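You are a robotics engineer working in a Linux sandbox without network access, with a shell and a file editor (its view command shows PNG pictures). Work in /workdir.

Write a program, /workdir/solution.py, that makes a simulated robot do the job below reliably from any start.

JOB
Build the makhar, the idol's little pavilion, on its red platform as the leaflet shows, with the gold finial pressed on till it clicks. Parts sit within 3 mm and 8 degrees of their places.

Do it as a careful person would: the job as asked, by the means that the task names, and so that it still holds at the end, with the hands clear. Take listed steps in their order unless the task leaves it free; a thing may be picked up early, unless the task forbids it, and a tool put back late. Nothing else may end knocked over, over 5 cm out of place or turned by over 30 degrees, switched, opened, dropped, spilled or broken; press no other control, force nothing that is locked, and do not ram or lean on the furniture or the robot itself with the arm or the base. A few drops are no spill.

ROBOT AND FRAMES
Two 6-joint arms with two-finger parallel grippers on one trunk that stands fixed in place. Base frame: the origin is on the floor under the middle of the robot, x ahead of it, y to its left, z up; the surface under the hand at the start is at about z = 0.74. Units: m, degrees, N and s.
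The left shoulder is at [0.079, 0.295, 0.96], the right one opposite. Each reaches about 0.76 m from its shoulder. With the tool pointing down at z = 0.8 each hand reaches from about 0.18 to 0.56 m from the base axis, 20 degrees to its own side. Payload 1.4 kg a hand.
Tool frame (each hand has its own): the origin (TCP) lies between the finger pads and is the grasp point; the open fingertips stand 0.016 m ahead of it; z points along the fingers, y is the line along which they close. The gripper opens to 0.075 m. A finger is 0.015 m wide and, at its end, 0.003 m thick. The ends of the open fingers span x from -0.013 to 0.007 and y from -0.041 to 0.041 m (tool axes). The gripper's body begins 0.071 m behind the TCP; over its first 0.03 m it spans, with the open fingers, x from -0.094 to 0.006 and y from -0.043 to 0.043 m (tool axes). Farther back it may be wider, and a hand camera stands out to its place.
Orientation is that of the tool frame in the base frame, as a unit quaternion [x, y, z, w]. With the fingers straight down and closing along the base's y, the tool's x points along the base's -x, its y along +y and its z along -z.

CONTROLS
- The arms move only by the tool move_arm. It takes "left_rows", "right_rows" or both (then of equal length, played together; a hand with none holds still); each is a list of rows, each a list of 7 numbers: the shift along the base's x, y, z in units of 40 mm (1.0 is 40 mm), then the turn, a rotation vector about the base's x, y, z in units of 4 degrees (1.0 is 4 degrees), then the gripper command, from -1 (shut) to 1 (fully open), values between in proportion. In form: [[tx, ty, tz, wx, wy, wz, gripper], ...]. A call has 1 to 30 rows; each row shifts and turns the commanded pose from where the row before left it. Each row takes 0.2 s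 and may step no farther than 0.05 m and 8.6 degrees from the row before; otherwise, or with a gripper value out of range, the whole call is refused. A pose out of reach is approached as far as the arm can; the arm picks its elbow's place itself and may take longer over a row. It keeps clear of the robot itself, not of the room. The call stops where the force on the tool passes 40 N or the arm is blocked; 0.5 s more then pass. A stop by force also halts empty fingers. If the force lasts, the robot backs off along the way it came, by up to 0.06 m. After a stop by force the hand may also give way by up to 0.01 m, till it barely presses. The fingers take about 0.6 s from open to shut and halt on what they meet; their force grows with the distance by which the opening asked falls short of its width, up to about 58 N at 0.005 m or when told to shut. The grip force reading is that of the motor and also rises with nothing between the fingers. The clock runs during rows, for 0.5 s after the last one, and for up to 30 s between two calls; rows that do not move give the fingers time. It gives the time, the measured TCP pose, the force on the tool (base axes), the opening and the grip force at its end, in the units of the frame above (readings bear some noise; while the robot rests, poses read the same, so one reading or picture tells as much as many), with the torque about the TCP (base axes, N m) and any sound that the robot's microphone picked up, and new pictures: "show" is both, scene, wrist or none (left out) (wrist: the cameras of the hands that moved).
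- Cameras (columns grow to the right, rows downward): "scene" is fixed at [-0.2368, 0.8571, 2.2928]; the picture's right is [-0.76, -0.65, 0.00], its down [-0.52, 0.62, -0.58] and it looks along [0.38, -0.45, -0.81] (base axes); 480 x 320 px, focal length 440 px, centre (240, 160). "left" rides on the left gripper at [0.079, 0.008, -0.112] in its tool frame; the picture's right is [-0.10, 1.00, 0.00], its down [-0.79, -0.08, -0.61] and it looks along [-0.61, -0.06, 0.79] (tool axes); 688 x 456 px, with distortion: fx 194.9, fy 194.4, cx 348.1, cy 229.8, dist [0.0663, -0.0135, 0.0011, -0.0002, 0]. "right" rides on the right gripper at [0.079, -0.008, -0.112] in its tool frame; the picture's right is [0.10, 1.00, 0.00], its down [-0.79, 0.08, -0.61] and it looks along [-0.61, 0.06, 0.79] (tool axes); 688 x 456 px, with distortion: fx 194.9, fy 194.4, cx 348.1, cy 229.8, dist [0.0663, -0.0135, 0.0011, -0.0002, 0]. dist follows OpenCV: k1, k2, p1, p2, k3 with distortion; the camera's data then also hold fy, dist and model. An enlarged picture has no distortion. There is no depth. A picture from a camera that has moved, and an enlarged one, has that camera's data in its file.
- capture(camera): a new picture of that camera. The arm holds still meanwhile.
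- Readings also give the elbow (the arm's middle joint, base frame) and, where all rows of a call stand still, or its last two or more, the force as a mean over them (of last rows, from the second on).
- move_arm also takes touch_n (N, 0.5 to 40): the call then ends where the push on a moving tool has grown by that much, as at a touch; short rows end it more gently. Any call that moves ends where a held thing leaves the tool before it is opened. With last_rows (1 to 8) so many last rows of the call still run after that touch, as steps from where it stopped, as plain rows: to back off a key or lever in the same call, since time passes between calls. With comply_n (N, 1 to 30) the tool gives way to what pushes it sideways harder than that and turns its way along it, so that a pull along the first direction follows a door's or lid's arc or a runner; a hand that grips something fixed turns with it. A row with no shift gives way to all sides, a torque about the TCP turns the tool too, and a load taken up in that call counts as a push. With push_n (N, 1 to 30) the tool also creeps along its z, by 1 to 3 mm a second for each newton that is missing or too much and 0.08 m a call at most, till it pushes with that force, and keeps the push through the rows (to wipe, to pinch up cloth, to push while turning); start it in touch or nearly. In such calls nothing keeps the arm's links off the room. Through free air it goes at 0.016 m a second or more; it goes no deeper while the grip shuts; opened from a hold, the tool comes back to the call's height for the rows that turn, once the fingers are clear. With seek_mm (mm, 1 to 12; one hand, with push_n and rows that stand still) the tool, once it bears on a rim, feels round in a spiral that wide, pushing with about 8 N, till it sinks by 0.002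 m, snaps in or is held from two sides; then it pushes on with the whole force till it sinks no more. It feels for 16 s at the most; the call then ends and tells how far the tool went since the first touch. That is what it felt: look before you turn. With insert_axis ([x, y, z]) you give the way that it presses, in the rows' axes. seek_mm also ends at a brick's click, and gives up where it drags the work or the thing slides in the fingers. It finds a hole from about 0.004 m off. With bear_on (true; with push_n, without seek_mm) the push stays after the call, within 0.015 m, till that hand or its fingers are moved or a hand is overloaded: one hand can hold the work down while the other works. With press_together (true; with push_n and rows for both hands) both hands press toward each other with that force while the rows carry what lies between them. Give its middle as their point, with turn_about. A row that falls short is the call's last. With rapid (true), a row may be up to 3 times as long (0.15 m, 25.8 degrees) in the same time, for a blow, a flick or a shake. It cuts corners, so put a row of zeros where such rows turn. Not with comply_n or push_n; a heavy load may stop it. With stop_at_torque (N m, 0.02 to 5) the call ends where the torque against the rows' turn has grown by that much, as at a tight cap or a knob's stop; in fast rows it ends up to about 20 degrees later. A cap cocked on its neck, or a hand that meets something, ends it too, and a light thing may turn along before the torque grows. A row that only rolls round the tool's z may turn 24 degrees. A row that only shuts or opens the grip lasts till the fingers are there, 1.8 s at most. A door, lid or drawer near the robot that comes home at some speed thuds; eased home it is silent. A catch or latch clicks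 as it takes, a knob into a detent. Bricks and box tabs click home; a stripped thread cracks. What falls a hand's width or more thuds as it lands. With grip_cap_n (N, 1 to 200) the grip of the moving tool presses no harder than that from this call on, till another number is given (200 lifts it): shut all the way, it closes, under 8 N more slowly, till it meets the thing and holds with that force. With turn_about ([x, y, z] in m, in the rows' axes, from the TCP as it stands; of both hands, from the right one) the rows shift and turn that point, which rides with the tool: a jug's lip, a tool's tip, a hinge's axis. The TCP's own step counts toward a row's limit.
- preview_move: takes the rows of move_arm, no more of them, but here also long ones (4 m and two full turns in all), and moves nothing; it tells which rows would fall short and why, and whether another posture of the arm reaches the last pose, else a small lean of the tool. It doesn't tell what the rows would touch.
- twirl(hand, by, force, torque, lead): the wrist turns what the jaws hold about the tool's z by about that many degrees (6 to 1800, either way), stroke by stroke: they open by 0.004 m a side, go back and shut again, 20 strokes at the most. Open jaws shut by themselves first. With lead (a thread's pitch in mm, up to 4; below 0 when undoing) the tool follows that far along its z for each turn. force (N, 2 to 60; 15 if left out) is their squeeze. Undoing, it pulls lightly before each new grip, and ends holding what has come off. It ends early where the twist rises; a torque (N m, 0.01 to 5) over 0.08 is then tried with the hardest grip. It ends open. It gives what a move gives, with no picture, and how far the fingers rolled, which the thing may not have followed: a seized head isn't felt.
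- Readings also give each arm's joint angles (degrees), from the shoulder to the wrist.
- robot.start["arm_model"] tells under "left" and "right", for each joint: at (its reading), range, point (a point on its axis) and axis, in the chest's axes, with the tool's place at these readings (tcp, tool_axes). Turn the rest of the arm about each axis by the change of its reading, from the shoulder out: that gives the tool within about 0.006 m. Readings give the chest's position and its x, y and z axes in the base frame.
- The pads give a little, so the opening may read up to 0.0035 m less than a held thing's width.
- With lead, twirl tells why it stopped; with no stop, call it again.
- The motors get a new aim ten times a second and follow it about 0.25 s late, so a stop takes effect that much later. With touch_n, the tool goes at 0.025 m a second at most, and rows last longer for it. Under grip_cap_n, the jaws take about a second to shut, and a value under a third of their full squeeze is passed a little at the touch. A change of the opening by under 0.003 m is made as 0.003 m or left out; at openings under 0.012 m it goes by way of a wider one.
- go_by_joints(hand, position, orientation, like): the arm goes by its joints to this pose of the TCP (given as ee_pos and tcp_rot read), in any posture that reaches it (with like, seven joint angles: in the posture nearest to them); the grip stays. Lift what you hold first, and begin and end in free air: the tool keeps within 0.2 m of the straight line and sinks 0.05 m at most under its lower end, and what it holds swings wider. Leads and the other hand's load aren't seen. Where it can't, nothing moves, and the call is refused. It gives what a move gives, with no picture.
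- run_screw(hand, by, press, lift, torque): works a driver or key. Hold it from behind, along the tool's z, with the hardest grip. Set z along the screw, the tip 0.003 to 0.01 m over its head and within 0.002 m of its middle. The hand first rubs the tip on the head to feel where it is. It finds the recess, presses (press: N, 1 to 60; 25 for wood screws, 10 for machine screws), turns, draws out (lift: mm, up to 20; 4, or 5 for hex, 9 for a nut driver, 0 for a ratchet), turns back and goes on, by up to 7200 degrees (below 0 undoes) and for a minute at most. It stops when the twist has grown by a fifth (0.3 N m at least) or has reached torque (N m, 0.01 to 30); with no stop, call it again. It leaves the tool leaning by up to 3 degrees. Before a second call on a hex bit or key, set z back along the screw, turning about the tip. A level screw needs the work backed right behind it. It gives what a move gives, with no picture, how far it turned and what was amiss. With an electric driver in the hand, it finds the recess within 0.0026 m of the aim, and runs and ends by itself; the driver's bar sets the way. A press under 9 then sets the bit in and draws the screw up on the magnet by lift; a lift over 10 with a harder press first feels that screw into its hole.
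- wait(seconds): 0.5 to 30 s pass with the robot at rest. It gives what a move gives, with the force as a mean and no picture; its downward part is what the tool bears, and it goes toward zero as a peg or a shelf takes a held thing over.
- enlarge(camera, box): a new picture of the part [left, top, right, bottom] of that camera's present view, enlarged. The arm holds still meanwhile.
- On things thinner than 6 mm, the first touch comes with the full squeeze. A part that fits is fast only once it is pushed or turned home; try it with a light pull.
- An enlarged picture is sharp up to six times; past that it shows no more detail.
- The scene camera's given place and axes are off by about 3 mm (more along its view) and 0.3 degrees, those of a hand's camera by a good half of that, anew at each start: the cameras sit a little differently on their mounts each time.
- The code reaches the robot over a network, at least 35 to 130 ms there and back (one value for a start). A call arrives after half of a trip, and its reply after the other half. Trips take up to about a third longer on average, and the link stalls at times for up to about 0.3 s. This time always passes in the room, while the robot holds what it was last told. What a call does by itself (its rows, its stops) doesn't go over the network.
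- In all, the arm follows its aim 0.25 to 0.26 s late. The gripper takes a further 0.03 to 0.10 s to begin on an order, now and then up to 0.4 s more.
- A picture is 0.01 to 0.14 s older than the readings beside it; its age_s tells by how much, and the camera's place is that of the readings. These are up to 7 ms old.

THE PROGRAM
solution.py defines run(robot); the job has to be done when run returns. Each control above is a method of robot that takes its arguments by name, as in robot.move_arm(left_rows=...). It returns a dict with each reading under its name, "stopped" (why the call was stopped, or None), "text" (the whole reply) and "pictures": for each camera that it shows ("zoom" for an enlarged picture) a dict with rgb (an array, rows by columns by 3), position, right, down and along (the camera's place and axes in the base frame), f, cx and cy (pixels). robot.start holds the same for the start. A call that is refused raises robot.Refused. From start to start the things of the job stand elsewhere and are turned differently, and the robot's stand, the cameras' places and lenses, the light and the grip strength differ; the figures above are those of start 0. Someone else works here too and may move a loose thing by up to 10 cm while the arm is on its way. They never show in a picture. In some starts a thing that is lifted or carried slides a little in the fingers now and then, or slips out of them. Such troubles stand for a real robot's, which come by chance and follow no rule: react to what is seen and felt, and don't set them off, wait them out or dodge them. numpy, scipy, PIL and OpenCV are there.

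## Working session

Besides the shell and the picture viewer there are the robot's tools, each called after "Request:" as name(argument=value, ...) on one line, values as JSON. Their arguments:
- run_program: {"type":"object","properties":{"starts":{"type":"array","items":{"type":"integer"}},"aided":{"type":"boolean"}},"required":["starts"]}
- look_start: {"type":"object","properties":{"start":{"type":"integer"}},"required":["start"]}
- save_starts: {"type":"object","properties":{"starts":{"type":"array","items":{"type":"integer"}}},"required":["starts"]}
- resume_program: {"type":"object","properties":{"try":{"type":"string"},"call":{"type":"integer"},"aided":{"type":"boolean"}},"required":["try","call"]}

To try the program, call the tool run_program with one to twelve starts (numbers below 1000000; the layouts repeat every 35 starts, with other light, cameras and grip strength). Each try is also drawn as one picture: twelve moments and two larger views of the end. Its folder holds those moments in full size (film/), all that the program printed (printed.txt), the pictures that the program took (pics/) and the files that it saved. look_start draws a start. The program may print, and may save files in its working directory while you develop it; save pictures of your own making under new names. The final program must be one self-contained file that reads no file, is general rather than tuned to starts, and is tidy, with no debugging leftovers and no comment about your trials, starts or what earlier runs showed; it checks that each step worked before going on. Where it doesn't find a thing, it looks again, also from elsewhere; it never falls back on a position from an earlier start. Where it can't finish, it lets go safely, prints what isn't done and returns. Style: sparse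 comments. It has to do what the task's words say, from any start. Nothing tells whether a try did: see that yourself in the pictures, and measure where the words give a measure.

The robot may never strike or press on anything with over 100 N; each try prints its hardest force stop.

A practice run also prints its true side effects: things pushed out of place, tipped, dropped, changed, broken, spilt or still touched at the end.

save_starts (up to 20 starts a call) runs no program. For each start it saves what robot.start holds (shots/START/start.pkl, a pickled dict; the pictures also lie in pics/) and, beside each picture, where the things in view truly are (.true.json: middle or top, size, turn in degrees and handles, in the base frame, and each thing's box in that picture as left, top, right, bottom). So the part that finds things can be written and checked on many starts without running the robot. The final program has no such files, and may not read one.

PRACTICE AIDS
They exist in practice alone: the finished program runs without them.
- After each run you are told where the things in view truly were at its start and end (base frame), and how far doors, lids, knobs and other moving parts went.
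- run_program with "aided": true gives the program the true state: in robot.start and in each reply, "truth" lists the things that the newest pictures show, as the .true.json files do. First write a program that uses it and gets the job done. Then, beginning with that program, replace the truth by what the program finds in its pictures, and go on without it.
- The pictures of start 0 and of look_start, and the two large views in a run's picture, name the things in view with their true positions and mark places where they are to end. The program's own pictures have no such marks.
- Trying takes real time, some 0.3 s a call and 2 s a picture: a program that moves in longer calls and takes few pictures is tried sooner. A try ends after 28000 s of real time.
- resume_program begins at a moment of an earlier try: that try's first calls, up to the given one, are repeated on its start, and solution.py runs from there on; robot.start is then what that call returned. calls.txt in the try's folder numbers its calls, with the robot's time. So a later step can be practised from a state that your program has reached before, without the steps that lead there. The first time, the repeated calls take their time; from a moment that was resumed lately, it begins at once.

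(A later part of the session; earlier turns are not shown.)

```bash
cd /workdir; cat src/arms.py src/plans.py
```

```text
from reach import *


class Trouble(Exception):
    pass


def note(*words):  # dev
    print(note.calls + keep.shots, *words, file=note.file, flush=True)  # dev
note.file, note.calls = open("/dev/null", "w"), 0  # dev
def keep(picture, fit):  # dev
    if not keep.folder: return ""  # dev
    from draw import overlay  # dev
    keep.n += 1  # dev
    cv2.imwrite(f"{keep.folder}/{keep.n}.jpg", overlay(picture, [fit])[..., ::-1])  # dev
    keep.log.append((keep.n, picture.number, picture.T, picture.f, picture.c, fit.T, fit.quality, fit.shape.name))  # dev
    return f"#{keep.n}"  # dev
keep.folder, keep.n, keep.log, keep.shots = None, 0, [], 0  # dev


class Arms:
    """Moves the arms. Joints stick, so each one's command has to lead it by about SLACK +- STICK."""

    SLACK, STICK = rad([0, -0.22, -0.02, 0, 0, 0]), rad([0.27, 0.84, 0.58, 0.66, 0.58, 0.39])
    STIFFNESS = np.array([80, 80, 80, 10, 10, 10])

    def __init__(self, robot, world):
        self.robot, self.world = robot, world
        self.random = np.random.default_rng(0)
        self.reply, self.heard = robot.start, ""
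        world.take(robot.start)
        for hand in world.hands.values():
            hand.aim, hand.astray, hand.jaw, hand.drag, hand.steps = hand.read, False, OPEN, np.zeros(6), 0

    def angles(self, hand):
        return joints(hand.base, hand.read, stretch=True)

    def lead(self, hand):
        return joints(hand.base, hand.aim, stretch=True) - self.angles(hand)

    def call(self, control, **arguments):
        try:
            note.calls += 1  # dev
            return getattr(self.robot, control)(**arguments)
        except self.robot.Refused as refusal:
            raise Trouble(f"a move was refused: {refusal}")

    def take(self, hand, reply, aim):
        self.reply, self.heard = reply, self.heard + str(reply.get("heard", ""))
        if "heard" in reply or "reach" in reply["text"] or reply["stopped"]: note("TEXT", reply["stopped"], [l for l in reply["text"].split("\n") if not l.startswith(("left_", "right_", "chest", "time", "left joints", "right joints", "stopped"))])  # dev
        self.world.take(reply)
        hand.aim = aim
        if reply["stopped"] or "out of reach" in reply["text"]:
            hand.aim, hand.astray = hand.read, True
            raise Trouble(reply["stopped"] or f"the {hand.name} arm fell short")
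        if self.dropped(hand):
            raise Trouble(f"the {hand.load.name} slipped out")

    def dropped(self, hand):
        return hand.load is not None and hand.width < 0.003

    def play(self, hand, aims):
        """Commands a list of tool poses, one row each."""
        for first in range(0, len(aims), 30):
            poses = [hand.aim] + aims[first:first + 30]
            steps = [difference(a, a[:3, 3], b) for a, b in zip(poses, poses[1:])]
            rows = {hand.name + "_rows": [np.r_[d[:3] / 0.04, deg(d[3:]) / 4, 2 * hand.jaw / OPEN - 1].tolist() for d in steps]}
            if len(aims) > 5 and "short" in self.call("preview_move", **rows)["text"]:
                note("PREVIEW", self.robot.preview_move(**rows)["text"][:200]); note.calls += 1  # dev
                raise Trouble(f"the {hand.name} arm would fall short")
            self.take(hand, self.call("move_arm", **rows), poses[-1])

    def regain(self, hand):
        """After a move that was cut short, makes the commanded pose known again."""
        hand.astray, T = False, hand.read
        self.take(hand, self.call("go_by_joints", hand=hand.name, position=T[:3, 3].tolist(), like=list(self.reply[hand.name + "_joint angles"]),
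                                  orientation=Rotation.from_matrix(T[:3, :3]).as_quat().tolist()), T)

    def rows(self, hand, corners, pace):
        """Poses along straight lines in joint space, at most `pace` metres apart."""
        poses = []
        for a, b in zip(corners, corners[1:]):
            fine = forward(hand.base, np.linspace(a, b, 9))
            shift = norm(np.diff(fine[:, :3, 3], axis=0), axis=1).max()
            angle = norm(rotvec(fine[1:, :3, :3] @ fine[:-1, :3, :3].transpose(0, 2, 1)), axis=1).max()
            n = 1 + int(8 * max(shift / pace, angle / rad(7.5)))
            poses += list(forward(hand.base, np.linspace(a, b, n + 1)[1:]))
        return poses

    def grip(self, hand, opening):
        hand.jaw = opening
        self.play(hand, [hand.aim] * 2)

    def step(self, hand, T, touching=False):
        """One short move towards the true tool pose T. In free air, what it misses by is learnt as drag."""
        q, lead = self.angles(hand), self.lead(hand)
        d = hand.joints_for(T) - q
        usual = self.SLACK + self.STICK * d / (abs(d) + rad(0.05))
        ahead = usual + hand.drag
        self.play(hand, self.rows(hand, [q + lead, q + ahead + 0.15 * d], 0.03) + self.rows(hand, [q + ahead + 0.15 * d, q + ahead + d], 0.008))
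        if not touching:
            hand.steps += 1
            hand.drag += max(0.25, 0.6 / hand.steps) * (np.clip(self.lead(hand) - usual, -rad(3), rad(3)) - hand.drag)
        note("STEP", hand.name, int(touching), *np.r_[deg(q), deg(lead), deg(ahead), deg(d), deg(self.angles(hand) - q)].round(3), "|", difference(T, T[:3, 3], hand.T) * np.repeat([1000, 57.3], 3))  # dev

    def miss(self, hand, T, points=((0, 0, 0),)):
        """How far points in the tool's frame are from where T puts them: across and up."""
        d = apply(hand.T, points) - apply(T, points)
        return np.array([norm(d[:, :2], axis=1).max(), abs(d[:, 2]).max()])

    def settle(self, hand, T, within, points=((0, 0, 0),), tries=5, touching=False):
        """Steps until the miss is within so many mm, asking a little less each time."""
        for attempt in range(tries):
            if (self.miss(hand, T, points) < np.array(within) * MM * (1 + 0.15 * attempt)).all():
                break
            self.step(hand, T, touching)

    def slide(self, hand, T, touching=False):
        """Goes along a straight line to T, correcting after each stride."""
        start = hand.T
        d = difference(start, start[:3, 3], T)
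        n = 1 + int(norm(d[:3]) / (0.017 if touching else 0.027))
        for k in range(1, n + 1):
            self.step(hand, moved(start, start[:3, 3], d * k / n), touching)

    def bear(self, hand, T, force, stir=0.0):
        """Aims so far beyond the tool pose T that the held part presses straight down with a force, stirring it sideways."""
        q, arm = hand.joints_for(T), T[:3, :3] @ hand.load.local[:3, 3]
        forces = stir * np.vstack([spokes(5), spokes(5)[::-1], 0 * UP])[0 if stir else -1:] - force * UP
        give = np.hstack([forces, np.cross(arm, forces)]) @ hand.terms(q)[:, 6:12] / self.STIFFNESS
        aims = np.clip(q + self.SLACK + hand.drag + give, LOW, HIGH)
        self.play(hand, self.rows(hand, [self.angles(hand) + self.lead(hand), *aims], 0.014))
        note("BEAR", hand.name, force, difference(T, T[:3, 3], hand.T) * np.repeat([1000, 57.3], 3), self.reply[hand.name + "_ft_force"], "w %.1f" % (hand.width / MM))  # dev

    def relax(self, hand):
        q = self.angles(hand)
        self.play(hand, self.rows(hand, [q + self.lead(hand), q + self.SLACK], 0.02))

    def on_tool(self, hand):
        balls = tool_balls(hand.width)
        return balls if hand.load is None else np.vstack([balls, carry(part_balls(hand.load.shape), hand.load.local)])

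    def balls(self, hand, T=None):
        return arm_balls(hand.root, joints(hand.root, hand.T if T is None else T, stretch=True), self.on_tool(hand))

    def route(self, hand):
        return Route(hand.root, self.on_tool(hand), self.world.things(hand.load), self.balls(self.world.other(hand)))

    def room_behind(self, hand):
        """How far the tool can be drawn straight back."""
        distances = np.linspace(0, FAR, 5)
        q = joints(hand.root, shifted(hand.T, -distances[:, None] * hand.T[:3, 2]), stretch=True)
        gap = self.route(hand).gaps(q)[0][:, 2 * len(FINGER):].min(1)
        return distances[np.cumprod(gap >= min(gap[0], 0)).sum() - 1]

    def travel(self, hand, T):
        """Goes to T by a way that keeps clear of everything known."""
        ends = joints(hand.root, np.array([hand.T, T]), stretch=True)
        route = self.route(hand)
        for route.care in (1, 0.7, 0.5, 0.35, 0.25):
            path = route.find(*ends, self.random, round(120 / route.care))
            if path:
                break
        else:
            raise Trouble(f"no free way for the {hand.name} arm")
        corners = [self.angles(hand) + self.lead(hand)]
        for a, b in zip(path, path[1:]):
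            corners += [hand.joints_for(forward(hand.root, q)) for q in np.linspace(a, b, 2 + int(abs(b - a).max() / rad(30)))[1:]]
        last = corners[-1] - corners[-2]
        corners[-1] = corners[-1] + self.SLACK + self.STICK * last / (abs(last) + rad(0.5)) + hand.drag * (hand.load is not None)
        corners.insert(-1, corners[-1] - 0.2 * last)
        hand.drag, hand.steps = hand.drag * (0.3 if hand.load is None else 0.8), 0
        self.play(hand, self.rows(hand, corners[:-1], 0.03 * route.care) + self.rows(hand, corners[-2:], 0.012))
        note("TRAVEL", hand.name, len(path), T[:3, 3], difference(T, T[:3, 3], hand.T) * np.repeat([1000, 57.3], 3), "care", route.care)  # dev
        if hand.astray:
            self.regain(hand)

    def rest_pose(self, hand):
        side = np.sign(hand.base[1])
        return tool_pose([0.26, side * 0.44, 1.03], side * rad(20), rad(10))

    def park(self, hand):
        if norm(self.rest_pose(hand)[:3, 3] - hand.T[:3, 3]) > 0.03:
            self.travel(hand, self.rest_pose(hand))

    def go(self, hand, T, *later):
        """Travels to T, after moving the other arm away if it is in the way there or at later poses."""
        other = self.world.other(hand)
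        if other.load is None:
            if gaps(self.balls(hand, np.array([T, *later])), [], self.balls(other), floor=0).min() < 0.035:
                self.park(other)
            elif self.route(hand).find(*joints(hand.root, np.array([hand.T, T]), stretch=True), self.random, 16) is None:
                self.park(other)
        self.travel(hand, T)
from eyes import *

# the leaflet's steps: part, its places on the platform, height, heading, how deep it goes on
STEPS = [("seat", [PEG_AT], DECK, 0, 10), ("back panel", [(0, 55)], DECK - 12, 0, 12), ("railing", [(-78, 0), (78, 0)], DECK - 12, 90, 12),
         ("pillar", POSTS, DECK, 0, 16.8), ("beam", [(-78, 0), (78, 0)], 178, 90, 45), ("arch", [(0, 55), (0, -55)], 190, 0, 33),
         ("roof", [(0, 0)], 202, 0, 21), ("corner dome", POSTS, 208, 0, 15), ("orange dome", [(0, 0)], 228, 0, 58),
         ("green dome", [(0, 0)], 252, 0, 34), ("finial", [(0, 0)], 274, 0, 12)]


class Goal:
    def __init__(self, name, at, z, yaw, depth):
        self.name, self.local, self.depth = name, pose(np.r_[at, z] * MM, yaw=rad(yaw)), depth * MM
        self.part, self.slack = None, 0.7 if name in ("railing", "back panel") else 1.0
        self.proud = 0.004 * (name == "finial")  # so far it may stand above its place until it is pressed


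class Planner:
    """Chooses hands and grasps, with a stop on the table or a handover where one grasp won't do."""

    def __init__(self, arms):
        self.arms, self.world = arms, arms.world

    def rated(self, site, shape, grasps):
        return site.rate(shape, grasps, list(self.world.hands.values()))

    def target(self, goal, platform):
        return Site("goal", platform @ goal.local, goal.depth + 0.015)

    def clearings(self, part):
        """A few level, empty spots to put a part down on."""
        front = max(b.T[0, 3] for b in self.world.named("rack", "board")) - 0.2
        spots = np.stack(grid(np.arange(front + part.shape.radius, 0.56, 0.015), np.arange(-0.6, 0.6, 0.015), 0), 1)
        room = np.full(len(spots), 0.08)
        for body in self.world.bodies:
            local = apply(inv(body.T), spots + body.centre[2] * UP)
            outside = np.maximum(body.shape.lo - local, local - body.shape.hi)
            if body is not part:
                room = np.minimum(room, (abs(outside[:, :2].max(1)) + 0.015 if body.name == "board" else outside.max(1)) - part.shape.radius)
        found = {(norm(spots[:, :2] - [0.36, y], axis=1) - 2 * room + (room < 0.022)).argmin() for y in (0, 0.14, -0.14)}
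        return [spots[k] + self.world.ground(spots[k], part) * UP for k in found if room[k] > 0.022]

    def stops(self, part):
        sites, shape = [], part.shape
        for spot in self.clearings(part):
            for k, T in enumerate(shape.rests):
                feet = apply(T, shape.corners)
                steady = np.ptp(feet[feet[:, 2] < 0.3 * MM], axis=0)[:2].min() > apply(T, shape.middle)[2]
                if steady or shape.round and k == len(shape.rests) - 1:
                    for yaw in np.arange(0, 360 if k else 360 / len(symmetries(shape)), 45):
                        sites.append(Site("table", pose(spot, yaw=rad(yaw)) @ T, 0.03, 2 if steady else 4))
        return sites

    def handovers(self, part, grasps, holds, things):
        """Sites at which the other hand can take a part from one of the holds (cost, hand, grasp, width, pick)."""
        sites = []
        for cost, hand, grasp, width, pick in holds:
            side = np.sign(hand.base[1])
            x, z, yaw, lean, roll = grid((0.3, 0.38, 0.46), (0.92, 1.02, 1.12), (-20, -50, -80), (20, 50, 85), (-80, -40, 0, 40, 80))
            tools = tool_pose((0, 0, 0), side * rad(yaw), rad(lean)) @ turn(UP, roll)
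            tools = shifted(tools, np.stack([x, 0 * x, z], 1) - tools[:, :3, :3] @ apply(inv(grasp), part.shape.centre))
            q = joints(hand.root, np.stack([tools, shifted(tools, -FAR * tools[:, :3, 2])], 1))
            effort, seen = strain(q).mean(1), set()
            on_tool = np.vstack([tool_balls(min(width + 0.013, OPEN)), carry(part_balls(part.shape), inv(grasp))])
            for k in np.argsort(effort):
                kind = yaw[k], lean[k], roll[k]
                if effort[k] < 1 and kind not in seen and len(seen) < 60 / len(holds) and gaps(arm_balls(hand.root, q[k], on_tool), things).min() > 0.03:
                    seen.add(kind)
                    site = Site("air", tools[k] @ inv(grasp), 0, cost + effort[k] + 2.5)
                    site.hands, site.giver = [self.world.other(hand).name], (pick, tools[k])
                    site.others = arm_balls(hand.root, q[k], on_tool[:len(TOOL)]).reshape(-1, 4) + [0, 0, 0, 0.004]
                    sites.append(self.rated(site, part.shape, grasps))
        return sites

    def onward(self, part, sources, target, things, best=(np.inf, [])):
        """The cheapest chain from some sites to the target, with up to two stops on the table."""
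        best, stops = min(best, cheapest_chain([sources, [target]], things, best[0]), key=lambda found: found[0]), []
        for count in (1, 2):
            if best[0] > min(site.extra for site in sources) + 3.5 * count:
                stops = stops or [self.rated(site, part.shape, target.grasps) for site in self.stops(part)]
                best = min(best, cheapest_chain([sources] + [stops] * count + [[target]], things, best[0]), key=lambda found: found[0])
        return best

    def from_rest(self, part, target):
        """The cost of bringing a lying or standing part to the target, and the first grasp."""
        things, grasps = self.world.things(part), grasps_of(part.shape)
        self.rated(target, part.shape, grasps)
        rise = target.rise if norm(part.T[:3, 3] - target.T[:3, 3]) < target.rise else 0.03
        for skews in ([0], [-12, 12, -24, 24]):
            sources = [self.rated(Site("rest", part.T, rise, abs(skew) / 8, skew), part.shape, grasps) for skew in skews]
            cost, legs = self.onward(part, sources, target, things)
            self.legs = legs  # dev
            first = legs[0][0] if legs else None
            holds = [hold for site in sources for hold in self.holds(site, things)] if cost > 4 and part.shape.radius > 0.035 else []
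            if holds:
                airs = self.handovers(part, grasps, sorted(holds, key=lambda hold: hold[0])[:6], things)
                cost, legs = self.onward(part, airs, target, things, (cost, [])) if airs else (cost, [])
                first = legs[0][0].site.giver[0] if legs else first
                self.legs = legs or self.legs  # dev
            if first:
                break
        return cost, first

    def regrip(self, part, pressing):
        """A way to take hold of a seated part. For pressing, the wrist should be nearly over it."""
        site = self.rated(Site("rest", shifted(part.T, -0.003 * pressing * UP), 0), part.shape, grasps_of(part.shape))
        h, g, s = np.nonzero(site.cost < np.inf)
        tools = site.tools(g, s)
        site.cost[h, g, s] += 25 * pressing * norm((tools[:, :3, :3] @ [CRANK, 0, HAND + WRIST])[:, :2], axis=1)
        return next((hold[-1] for hold in self.holds(site, self.world.things(part))), None)

    def holds(self, site, things):
        """A few good and unlike ways to pick a part up."""
        found, extra = [], np.tile(site.grasps.costs, (2, 1))
        while len(found) < 6:
            total = site.cost.min(2) + extra
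            h, g = np.unravel_index(total.argmin(), total.shape)
            if total[h, g] == np.inf:
                break
            if site.settle(h, g, extra[h], things):
                pick, tools = Move(site, h, g), site.grasps.tools
                found.append((total[h, g] + site.extra, self.world.hands[pick.hand], tools[g], pick.width, pick))
                extra[h, norm((tools - tools[g]) * [1, 1, 1, 30], axis=(1, 2)) < 0.9] = np.inf
        return found

    def leaving(self, hand, site):
        """The cost of leaving the held part at a site, and the move for it."""
        part, h = hand.load, HANDS.index(hand.name)
        site = self.rated(site.for_hand(hand.name), part.shape, Grasps([inv(part.local)], [None], [hand.width + MM], [0]))
        while site.cost.min() < np.inf and not site.settle(h, 0, np.zeros(1), self.world.things(part)):
            pass
        return site.cost.min(), Move(site, h, 0)

    def aside(self, hand):
        cost, move = min((self.leaving(hand, site) for site in self.stops(hand.load)), key=lambda way: way[0], default=(0, None))
        return move if cost < np.inf else None

    def from_hand(self, hand, target, patience):
        """What to do with a held part: a move that leaves it somewhere, or one by which the other hand takes it."""
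        cost, move = self.leaving(hand, target)
        if cost < 3.5 + patience:
            return move
        part = hand.load
        things, grasps, sources = self.world.things(part), grasps_of(part.shape), []
        for site in self.stops(part):
            effort, site.giver = self.leaving(hand, site)
            if effort < np.inf:
                site.extra += effort
                sources.append(self.rated(site, part.shape, grasps))
        if part.shape.radius > 0.035:
            sources += self.handovers(part, grasps, [(0, hand, inv(part.local), hand.width, None)], things)
        legs = self.onward(part, sources, self.rated(target, part.shape, grasps), things, (cost - patience, []))[1] if sources else []
        if legs:
            return legs[0][0] if legs[0][0].site.kind == "air" else legs[0][0].site.giver
        return move if cost < np.inf else self.aside(hand)
```

```bash
cd /workdir; cat src/eyes.py
```

```text
from arms import *
from contextlib import suppress

# tool position, heading and lean of the left hand; the right hand's are mirrored
TOUR = [(0.30, 0.28, 1.02, 0, 15), (0.29, 0.09, 1.0, -10, 20), (0.42, 0.14, 1.03, -45, 30), (0.46, 0.34, 1.04, 15, 30),
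        (0.36, 0.50, 1.0, 50, 5), (0.27, 0.36, 0.98, -40, -5)]
WIDE = np.array([[70, 0], [618, 363]])
KIT = {"platform": 1, "roof": 1, "rack": 1, "board": 1, "leaflet": 1, "back panel": 1, "arch": 2, "pillar": 4, "beam": 2,
       "railing": 2, "seat": 1, "orange dome": 1, "green dome": 1, "corner dome": 4, "finial": 1}
YELLOWS = ("seat", "corner dome", "finial")
FAMILY = [RED, ORANGE, YELLOW, YELLOW, GREEN, CREAM, WOOD]
CUBE = box(1, 1, (-1, 1))


def on_table(points):
    return (points[..., 0] > 0.16) & (points[..., 0] < 0.86) & (abs(points[..., 1]) < 0.85)


def white_balance(picture):
    """Gains that give the table top its usual colour."""
    u = np.stack(grid(np.arange(0, picture.size[0], 4), np.arange(0, picture.size[1] // 2, 4)), 1)
    spots = picture.on_plane(u, TABLE)
    u = u[on_table(spots) & (spots[:, 0] > 0.3)]
    c = picture.rgb[u[:, 1], u[:, 0]] + 1.0
    c = c[(c.max(1) < 248) & (c.min(1) > 0.62 * c.max(1))]
    if len(c) < 100:
        return np.ones(3)
    c = c[c[:, 2] > 0.6 * np.percentile(c[:, 2], 90)]
    gains = np.clip([1.04, 1, 0.89] / np.median(c / c[:, 1:2], 0), 0.85, 1.18)
    return gains / gains.min()


@lru_cache(None)
def postures(name):
    """Many easy tool poses over the table."""
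    q = np.random.default_rng(1).uniform(LOW, HIGH, (60000, 6)) * [0.75, 0.7, 1, 1, 0.6, 0.85]
    T = forward(BASE[name], q[strain(q) < 0.7])
    return T[(abs(T[:, 2, 3] - 1.02) < 0.2) & (T[:, 0, 3] > 0.18) & (T[:, 2, 2] < 0.2) & (T[:, 0, 2] > -0.5)]


class Eyes:
    def __init__(self, arms):
        self.arms, self.robot, self.world = arms, arms.robot, arms.world
        self.recent, self.moment = [], None
        for hand in self.world.hands.values():
            hand.lens = self.robot.start["pictures"][hand.name]
            hand.mount, hand.mount_known = inv(hand.read) @ camera_pose(hand.lens), False
            hand.finder = Picture(hand.lens, hand.camera)
            hand.gains = white_balance(hand.finder)

    def tour(self, hand):
        side = np.sign(hand.base[1])
        return [tool_pose([x, side * y, z], side * rad(yaw), rad(lean)) for x, y, z, yaw, lean in TOUR]

    def frame(self, hand, points):
        """The box round some points in the hand camera's own, distorted picture."""
        p, lens = apply(inv(hand.camera), points), hand.lens
        xy = np.clip(p[:, :2] / np.maximum(p[:, 2:], 0.01), -1.7, 1.7)
        r2 = np.minimum((xy ** 2).sum(1, keepdims=True), 3.5)
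        u = lens["f"] * xy * (1 + lens["dist"][0] * r2 + lens["dist"][1] * r2 ** 2) + [lens["cx"], lens["cy"]]
        return np.clip([u.min(0) - 3, u.max(0) + 3], 0, hand.finder.size)

    def shoot(self, hand, need):
        """An enlarged picture that covers the box `need`; one that was taken since the last move may serve."""
        if self.moment is not self.arms.reply:
            self.recent, self.moment = [], self.arms.reply
        size = hand.finder.size
        half = size / 2 * max(1 / 6, *(need[1] - need[0]) / size)
        for taker, (lo, hi), picture in self.recent:
            if taker is hand and (lo <= need[0]).all() and (hi >= need[1]).all() and hi[0] - lo[0] < 3 * half[0]:
                picture.T = hand.camera
                return picture
        middle = np.clip(need.mean(0), half, size - half)
        cut = np.array([np.floor(middle - half), np.ceil(middle + half)]).clip(0, size)
        reply = self.robot.enlarge(camera=hand.name, box=[int(v) for v in cut.ravel()])
        picture = Picture(reply["pictures"]["zoom"], hand.camera, hand.gains)
        picture.number = keep.shots, hand.gains; keep.shots += 1  # dev
        self.recent = [(hand, cut, picture)] + self.recent[:5]
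        return picture

    def check_mount(self, hand):
        """Corrects the camera's place on the hand by where it sees the fingertips."""
        if not hand.mount_known and hand.width > OPEN - 0.4 * MM:
            picture = self.shoot(hand, self.frame(hand, apply(hand.T, box(20, 58, (-20, 26), (-5, 0)) * MM)))
            picture.T = hand.mount
            fit = picture.fit(JAWS, np.eye(4), np.diag(loose(2.5, 0.03)), [])
            note("MOUNT", hand.name, round(fit.quality, 2), fit.T[:3, 3] / MM)  # dev
            if fit.quality > 0.75:
                hand.mount, hand.mount_known = inv(fit.T) @ hand.mount, True

    def sees(self, hand, body):
        """The points of a body's outline that are in view, and their share of the whole."""
        eye = hand.camera[:3, 3]
        points = apply(body.T, body.shape.edges(apply(inv(body.T), eye))[:, :3])
        points = points[::1 + len(points) // 60]
        hand.finder.T = hand.camera
        u = hand.finder.project(points)[0]
        seen = (abs(u - hand.finder.c) < 0.45 * hand.finder.size).all(1)
        seen &= first_hit(eye, unit(points - eye), self.world.screens(hand, body.centre, body))[0] > norm(points - eye, axis=1) - 0.003
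        return points[seen], seen.mean()

    def viewpoint(self, hand, bodies, elevation, unlike, distance=0.2, keep_off=None):
        """A tool pose that shows some bodies well, from another side than the places `unlike`."""
        target, now = np.mean([b.centre for b in bodies], 0), hand.T
        tools = np.concatenate([[now], postures(hand.name)])
        cameras = tools @ hand.mount
        to = target - cameras[:, :3, 3]
        x, y, z = np.einsum("nij,ni->jn", cameras[:, :3, :3], unit(to))
        reach = distance + 0.7 * max(b.shape.radius for b in bodies)
        cost = (np.log(norm(to, axis=1) / reach) / 0.5) ** 2 + 1.5 * x ** 2 + 3 * (y + 0.3) ** 2 + 9 * (z < 0.6)
        cost += ((deg(np.arcsin(-unit(to)[:, 2])) - elevation) / 28) ** 2 + sum(1.5 * (unit(to) @ unit(target - p)) ** 2 for p in unlike)
        q, route = joints(hand.root, tools, stretch=True), self.arms.route(hand)
        cost[1:] += 0.3 + 1.2 * route.length(q[1:], q[0])
        route.others = route.others if keep_off is None else keep_off.reshape(-1, 4)
        order = np.argsort(cost)[:150]
        best = np.inf, None
        for k in order[route.gaps(q[order])[0].min(1) > 0.03]:
            if cost[k] < best[0]:
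                hand.T = tools[k]
                best = min(best, (cost[k] + 5 * np.mean([(1 - self.sees(hand, b)[1]) ** 2 for b in bodies]), k))
        hand.T = now
        return best[0], None if best[1] is None else tools[best[1]]

    def visit(self, hand, T):
        """Takes a camera to a pose. If there's no way there, the view from where it got to has to do."""
        hand.jaw = OPEN
        with suppress(Trouble):
            if T is not None and norm(T - hand.T) > 0.01:
                self.arms.go(hand, T)

    def approach(self, body, elevation=55, distance=0.2):
        """Brings the camera of a free hand to where it shows a body well, from a new side."""
        free = [hand for hand in self.world.hands.values() if not hand.load]
        views = [(*self.viewpoint(hand, [body], elevation, body.views[-3:], distance), hand) for hand in free]
        _, T, hand = min(views, key=lambda view: view[0])
        self.visit(hand, T)
        body.views.append(hand.camera[:3, 3])
        return hand

    def look(self, hand, body):
        """Measures a body. Returns whether it is there; None if it's out of view."""
        points, share = self.sees(hand, body)
        if share < 0.2 or len(points) < 4:
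            return None
        margin = 3 * np.sqrt(np.diag(self.world.spread(body, hand))[:3]) + 0.004
        picture = self.shoot(hand, self.frame(hand, (points[:, None] + margin * CUBE).reshape(-1, 3)))
        before = body.T, hand.T  # dev
        fit = self.world.track(picture, hand, body)
        fit.shape = body.shape  # dev
        note("LOOK", hand.name, body.name, "share %.2f n %d q %.2f s %.0f" % (share, fit.count, fit.quality, fit.surprise), difference(before[0], apply(before[0], body.shape.centre), fit.T) * np.repeat([1000, 57.3], 3), getattr(fit, "shaken", "") if fit.good else "MISS", keep(picture, fit))  # dev
        if not fit.good and (share < 0.45 or fit.count < 30 or norm(body.centre - picture.T[:3, 3]) > 0.55):
            return None
        body.misses += not fit.good
        return fit.good or (None if fit.quality > 0.4 and body.hits > 1 else False)

    def blobs(self, hand, paint, level):
        """Where on a level lie patches of a paint that no known thing explains, and their areas."""
        picture = self.shoot(hand, WIDE)
        mask = (cv2.blur(PAINTS[paint, colour_index(picture.rgb)], (3, 3)) > (0.8 if paint == WOOD else 0.45)).astype(np.uint8)
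        u = np.argwhere(mask)[:, ::-1]
        spots = picture.on_plane(u, level + 0.012)
        stray = ~on_table(spots) if level == TABLE else norm(spots - self.world.named("roof")[0].T[:3, 3], axis=1) > 0.13
        mask[u[stray, 1], u[stray, 0]] = 0
        for shape, T in self.world.things(*[b for b in self.world.bodies if b.doubtful]):
            for solid in shape.solids:
                corners, z = picture.project(apply(T, solid.points))
                if z.min() > 0.01 and (FAMILY[solid.paint] == paint or solid.paint == CREAM and paint in (YELLOW, RED)):
                    hull = cv2.convexHull(np.rint(corners).astype(np.int32))
                    cv2.polylines(cv2.fillConvexPoly(mask, hull, 0), [hull], True, 0, 3)
        mask = cv2.morphologyEx(mask, cv2.MORPH_CLOSE, np.ones((3, 3)))
        mask = cv2.morphologyEx(mask, cv2.MORPH_OPEN, np.ones((3, 3)))
        count, labels = cv2.connectedComponents(mask)
        found = []
        for k in range(1, count):
            u = np.argwhere(labels == k)[:, ::-1]
            spots = picture.on_plane(u, level + 0.012)
            spot = np.average(spots, 0, picture.project(spots)[1] ** 3)
            ray = spot - picture.T[:3, 3]
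            found.append((spot, len(u) * (ray @ picture.T[:3, 2]) ** 3 / norm(ray) / picture.f ** 2))
        return sorted(found, key=lambda blob: -blob[1])

    def trials(self, hand, spot, shape):
        """Fits of a shape in its resting poses on the ray to `spot`."""
        eye, fixed = hand.camera[:3, 3], shape.name in FIXTURES

        def along(height):
            return eye + (spot - eye) * (height - eye[2]) / (spot[2] - eye[2])

        grounds = [TABLE if fixed else self.world.ground(along(spot[2] + 0.008) + 0.6 * shape.radius * out) for out in spokes(5)]
        grounds += [TABLE + 0.012] * 5 * (not fixed and not self.world.named("board" if spot[1] > 0 else "rack"))
        ground, uneven, poses = np.mean(grounds), np.ptp(grounds) > 0.003 or shape.name == "arch", []
        for k, T in enumerate(shape.rests):
            yaws = np.arange(0, 360 if k else 360 / len(symmetries(shape)), 20 if shape.radius < 0.03 else 10 if k else 7.5)
            yaws = {"rack": [0], "board": [0], "leaflet": [-98, -90, -82]}.get(shape.name, yaws)
            poses.append(pose(along(ground + apply(T, shape.middle)[2]) * [1, 1, 0] + ground * UP, yaw=rad(yaws)) @ T)
        corners = np.vstack([apply(T, shape.middle + 1.35 * (shape.corners - shape.middle)) for T in np.vstack(poses)])
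        picture = self.shoot(hand, self.frame(hand, corners))
        k = int(np.log2(max(shape.radius * picture.f / picture.project(spot)[1] / 13, 1)))
        exact = fixed and shape.name != "leaflet"
        variances = loose(0.2, [0.1, 0.1, 6]) if exact else loose(5, 9) if uneven else loose(1, [2, 2, 9])
        variances[:2] = max(0.015, shape.radius / 6) ** 2
        prior = np.linalg.inv(np.diag(variances) + self.world.spread(hand, None, spot))
        rough = [sorted((picture.sweep(shape, T, k) for T in group), key=lambda found: -found[0])[:3] for group in poses]
        passes = [(j, 9) for j in range(max(k - 2, 1), -1, -1)] + [(0, 5)]
        screens = self.world.screens(hand, spot, *[b for b in self.world.bodies if b.doubtful or b.parent and fixed])
        starts = [T for group in rough for rank, (score, T) in enumerate(group) if score >= (0.85 if rank else 0.5) * max(g[0][0] for g in rough)]
        tilts = [0 * UP] + list(rad(13) * spokes(6)) * (uneven and not shape.round)
        for T, tilt in [(T, tilt) for T in starts for tilt in tilts]:
            fit = picture.refine(shape, T, prior, np.r_[0, 0, 0, tilt], screens, passes)
            fit.quality *= fit.count > 0.6 * len(picture.outline(shape, fit.T, [], 3)[0])
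            if shape.name == "seat" and abs(fit.T[2, 2]) > 0.7:
                fit.quality *= picture.shows(RED, apply(fit.T, shape.centre) + 0.009 * UP, 0.019) == (fit.T[2, 2] > 0)
            fit.shape, fit.guess, fit.variances = shape, T, variances
            fit.picture = picture  # dev
            yield fit

    def fallen_pillars(self, hand, level):
        """Fits of a pillar that lies with its yellow bands on two unexplained patches."""
        shape, variances = SHAPES["pillar"], loose(8, 6)
        bands = [spot for spot, area in self.blobs(hand, YELLOW, level) if area < 7e-4][:10]
        for a, b in [(a, b) for a in bands for b in bands if 0.12 < norm(a - b) < 0.19]:
            a, b = (hand.camera[:3, 3] + (p - hand.camera[:3, 3]) * min(1, 0.1425 / norm(a - b)) for p in (a, b))
            T = pose(a, Rotation.align_vectors([b - a], [UP])[0].as_matrix()) @ pose(-0.0035 * UP)
            T = shifted(T, 0.009 * unit(a + b - 2 * hand.camera[:3, 3]))
            picture = self.shoot(hand, self.frame(hand, np.vstack([p + 0.03 * CUBE for p in apply(T, [shape.lo, shape.hi])])))
            fit = picture.fit(shape, T, np.diag(variances), self.world.screens(hand, a, *[b for b in self.world.bodies if b.doubtful]))
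            fit.shape, fit.guess, fit.variances = shape, T, variances
            fit.picture = picture  # dev
            yield fit

    def identify(self, hand, spot, shapes):
        return self.adopt(hand, [fit for shape in shapes for fit in self.trials(hand, spot, shape)])

    def adopt(self, hand, fits):
        """Adds the best of some fits to the known things, if it is good."""
        if not fits:
            return None
        fit = max(fits, key=lambda f: (f.quality - 0.45 - 0.003 * f.surprise + 0.05 * (f.T[2, 2] > 0.8)) * f.count)
        name, world = fit.shape.name, self.world
        note("IDENT", hand.name, fit.T[:3, 3].round(3), name, "n %d q %.2f s %.0f tilt %.0f" % (fit.count, fit.quality, fit.surprise, deg(np.arccos(min(1, fit.T[2, 2])))), {s.name: round(float(max(f.quality for f in fits if f.shape is s)), 2) for s in {f.shape for f in fits}}, keep(fit.picture, fit))  # dev
        if fit.quality < 0.63 or fit.count < 30 or fit.surprise > 40 or not (fit.shape.round or name in self.missing()):
            return None
        body = world.add(name, fit.T if name == "leaflet" else fit.guess, fit.variances)
        if name != "leaflet":
            world.sighted(body, hand, fit)
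        for old in sorted([b for b in world.bodies if b.doubtful], key=lambda b: norm(b.centre - body.centre)):
            same = FAMILY[old.shape.paint] == FAMILY[body.shape.paint] and norm(old.centre - body.centre) < 0.02
            if same or old.name == name and len(world.named(name)) > KIT[name]:
                world.forget(old, body)
        if name == "rack":
            parts = [world.add(part, body.T @ pose(np.array([x, y, z]) * MM, yaw=rad(yaw)), loose([1.5, 1.5, 0.5], 0.7), body)
                     for part, x, y, z, yaw in RACK_PLACES]
            self.confirm(hand, parts)
            if sum(b.hits - 2 * b.misses for b in parts) < 2:
                for wrong in set(parts + [body]) & set(world.bodies):
                    world.forget(wrong)
        return body

    def missing(self):
        return [name for name, count in KIT.items() if sum(not b.doubtful for b in self.world.named(name)) < count]

    def confirm(self, hand, bodies):
        """Measures some bodies, and forgets those that are mostly missed."""
        for body in sorted(bodies, key=lambda b: list(KIT).index(b.name)):
            bears = body.placed or any(b.parent is body for b in self.world.bodies)
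            if body.name != "leaflet" and self.look(hand, body) is False and body.misses > max(2 * body.hits - 2, 1) and not bears:
                note("FORGET", body.name)  # dev
                self.world.forget(body)

    def search(self, hand, level=TABLE):
        """Looks for the missing things in what this hand's camera shows now."""
        if "pillar" in self.missing() and self.world.named("rack"):
            self.adopt(hand, list(self.fallen_pillars(hand, level)))
        for turn_, paint in enumerate((RED, WOOD, RED, ORANGE, GREEN, YELLOW)):
            names = [name for name in KIT if FAMILY[SHAPES[name].paint] == paint and (turn_ or name == "platform")]
            for spot, area in self.blobs(hand, paint, level)[:9] if set(names) & set(self.missing()) else ():
                barred = ["rack" if spot[1] > 0 else "board"] + [name for name in FIXTURES if name not in self.missing()]
                barred += [place[0] for place in RACK_PLACES if not self.world.named("rack")]
                shapes = [SHAPES[name] for name in names if 0.25 < area / SHAPES[name].area < 2.6 and name not in barred]
                if any(s.name in self.missing() for s in shapes) and norm(spot - hand.camera[:3, 3]) < 0.66 + 8 * area:
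                    self.identify(hand, spot, shapes)

    def survey(self, needed):
        """Tours the table with the free hands until each needed thing has been seen from two places."""
        for k in range(len(TOUR)):
            for hand in [hand for hand in self.world.hands.values() if not hand.load]:
                if k > (len(needed) > 2) and not needed & set(self.missing()) and all(b.hits > 1 or b.name == "leaflet" for b in self.world.bodies):
                    return
                self.visit(hand, self.tour(hand)[k])
                note("TOUR", hand.name, k, self.missing() if k else "")  # dev
                self.check_mount(hand)
                loose_ = [b for b in self.world.bodies if not b.placed and not isinstance(b.parent, Hand)]
                self.confirm(hand, [b for b in loose_ if b.hits < 3 or b.misses or b.name in ("platform", "roof", "rack")])
                self.search(hand)

    def inspect(self, body):
        """Tells from close by what a small yellow part is, and which way up."""
        hand = self.approach(body)
        body.misses += 1
        found = self.identify(hand, body.centre, [SHAPES[name] for name in YELLOWS if (name == "seat") == (body.name == "seat")])
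        if found:
            found.views, found.hits = body.views, body.hits + 1
        else:
            body.misses -= 1
            self.confirm(hand, [body])

    def take_stock(self, *needed):
        """Searches until the needed things are found: first where they were last, then all over the table."""
        world, needed = self.world, set(needed)
        for again in range(3):
            for body in [b for b in world.bodies if b.doubtful] * 2:
                if body in world.bodies and body.doubtful:
                    hand = self.approach(body, 65, 0.32)
                    self.confirm(hand, {body, *world.named("platform")})
                    self.search(hand)
            for roof in world.named("roof"):
                if roof.placed and needed & set(self.missing()):
                    self.search(self.approach(roof, 35), roof.T[2, 3] + 0.006)
            if needed & set(self.missing()):
                self.survey(needed)
            unsure = again and set(YELLOWS) & set(self.missing())
            for body in sorted(world.named(*YELLOWS), key=lambda b: b.centre[1]):
                if body.parent is None and body in world.bodies and not body.doubtful and (unsure or not body.views):
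                    self.inspect(body)
            if not needed & set(self.missing()):
                return
```

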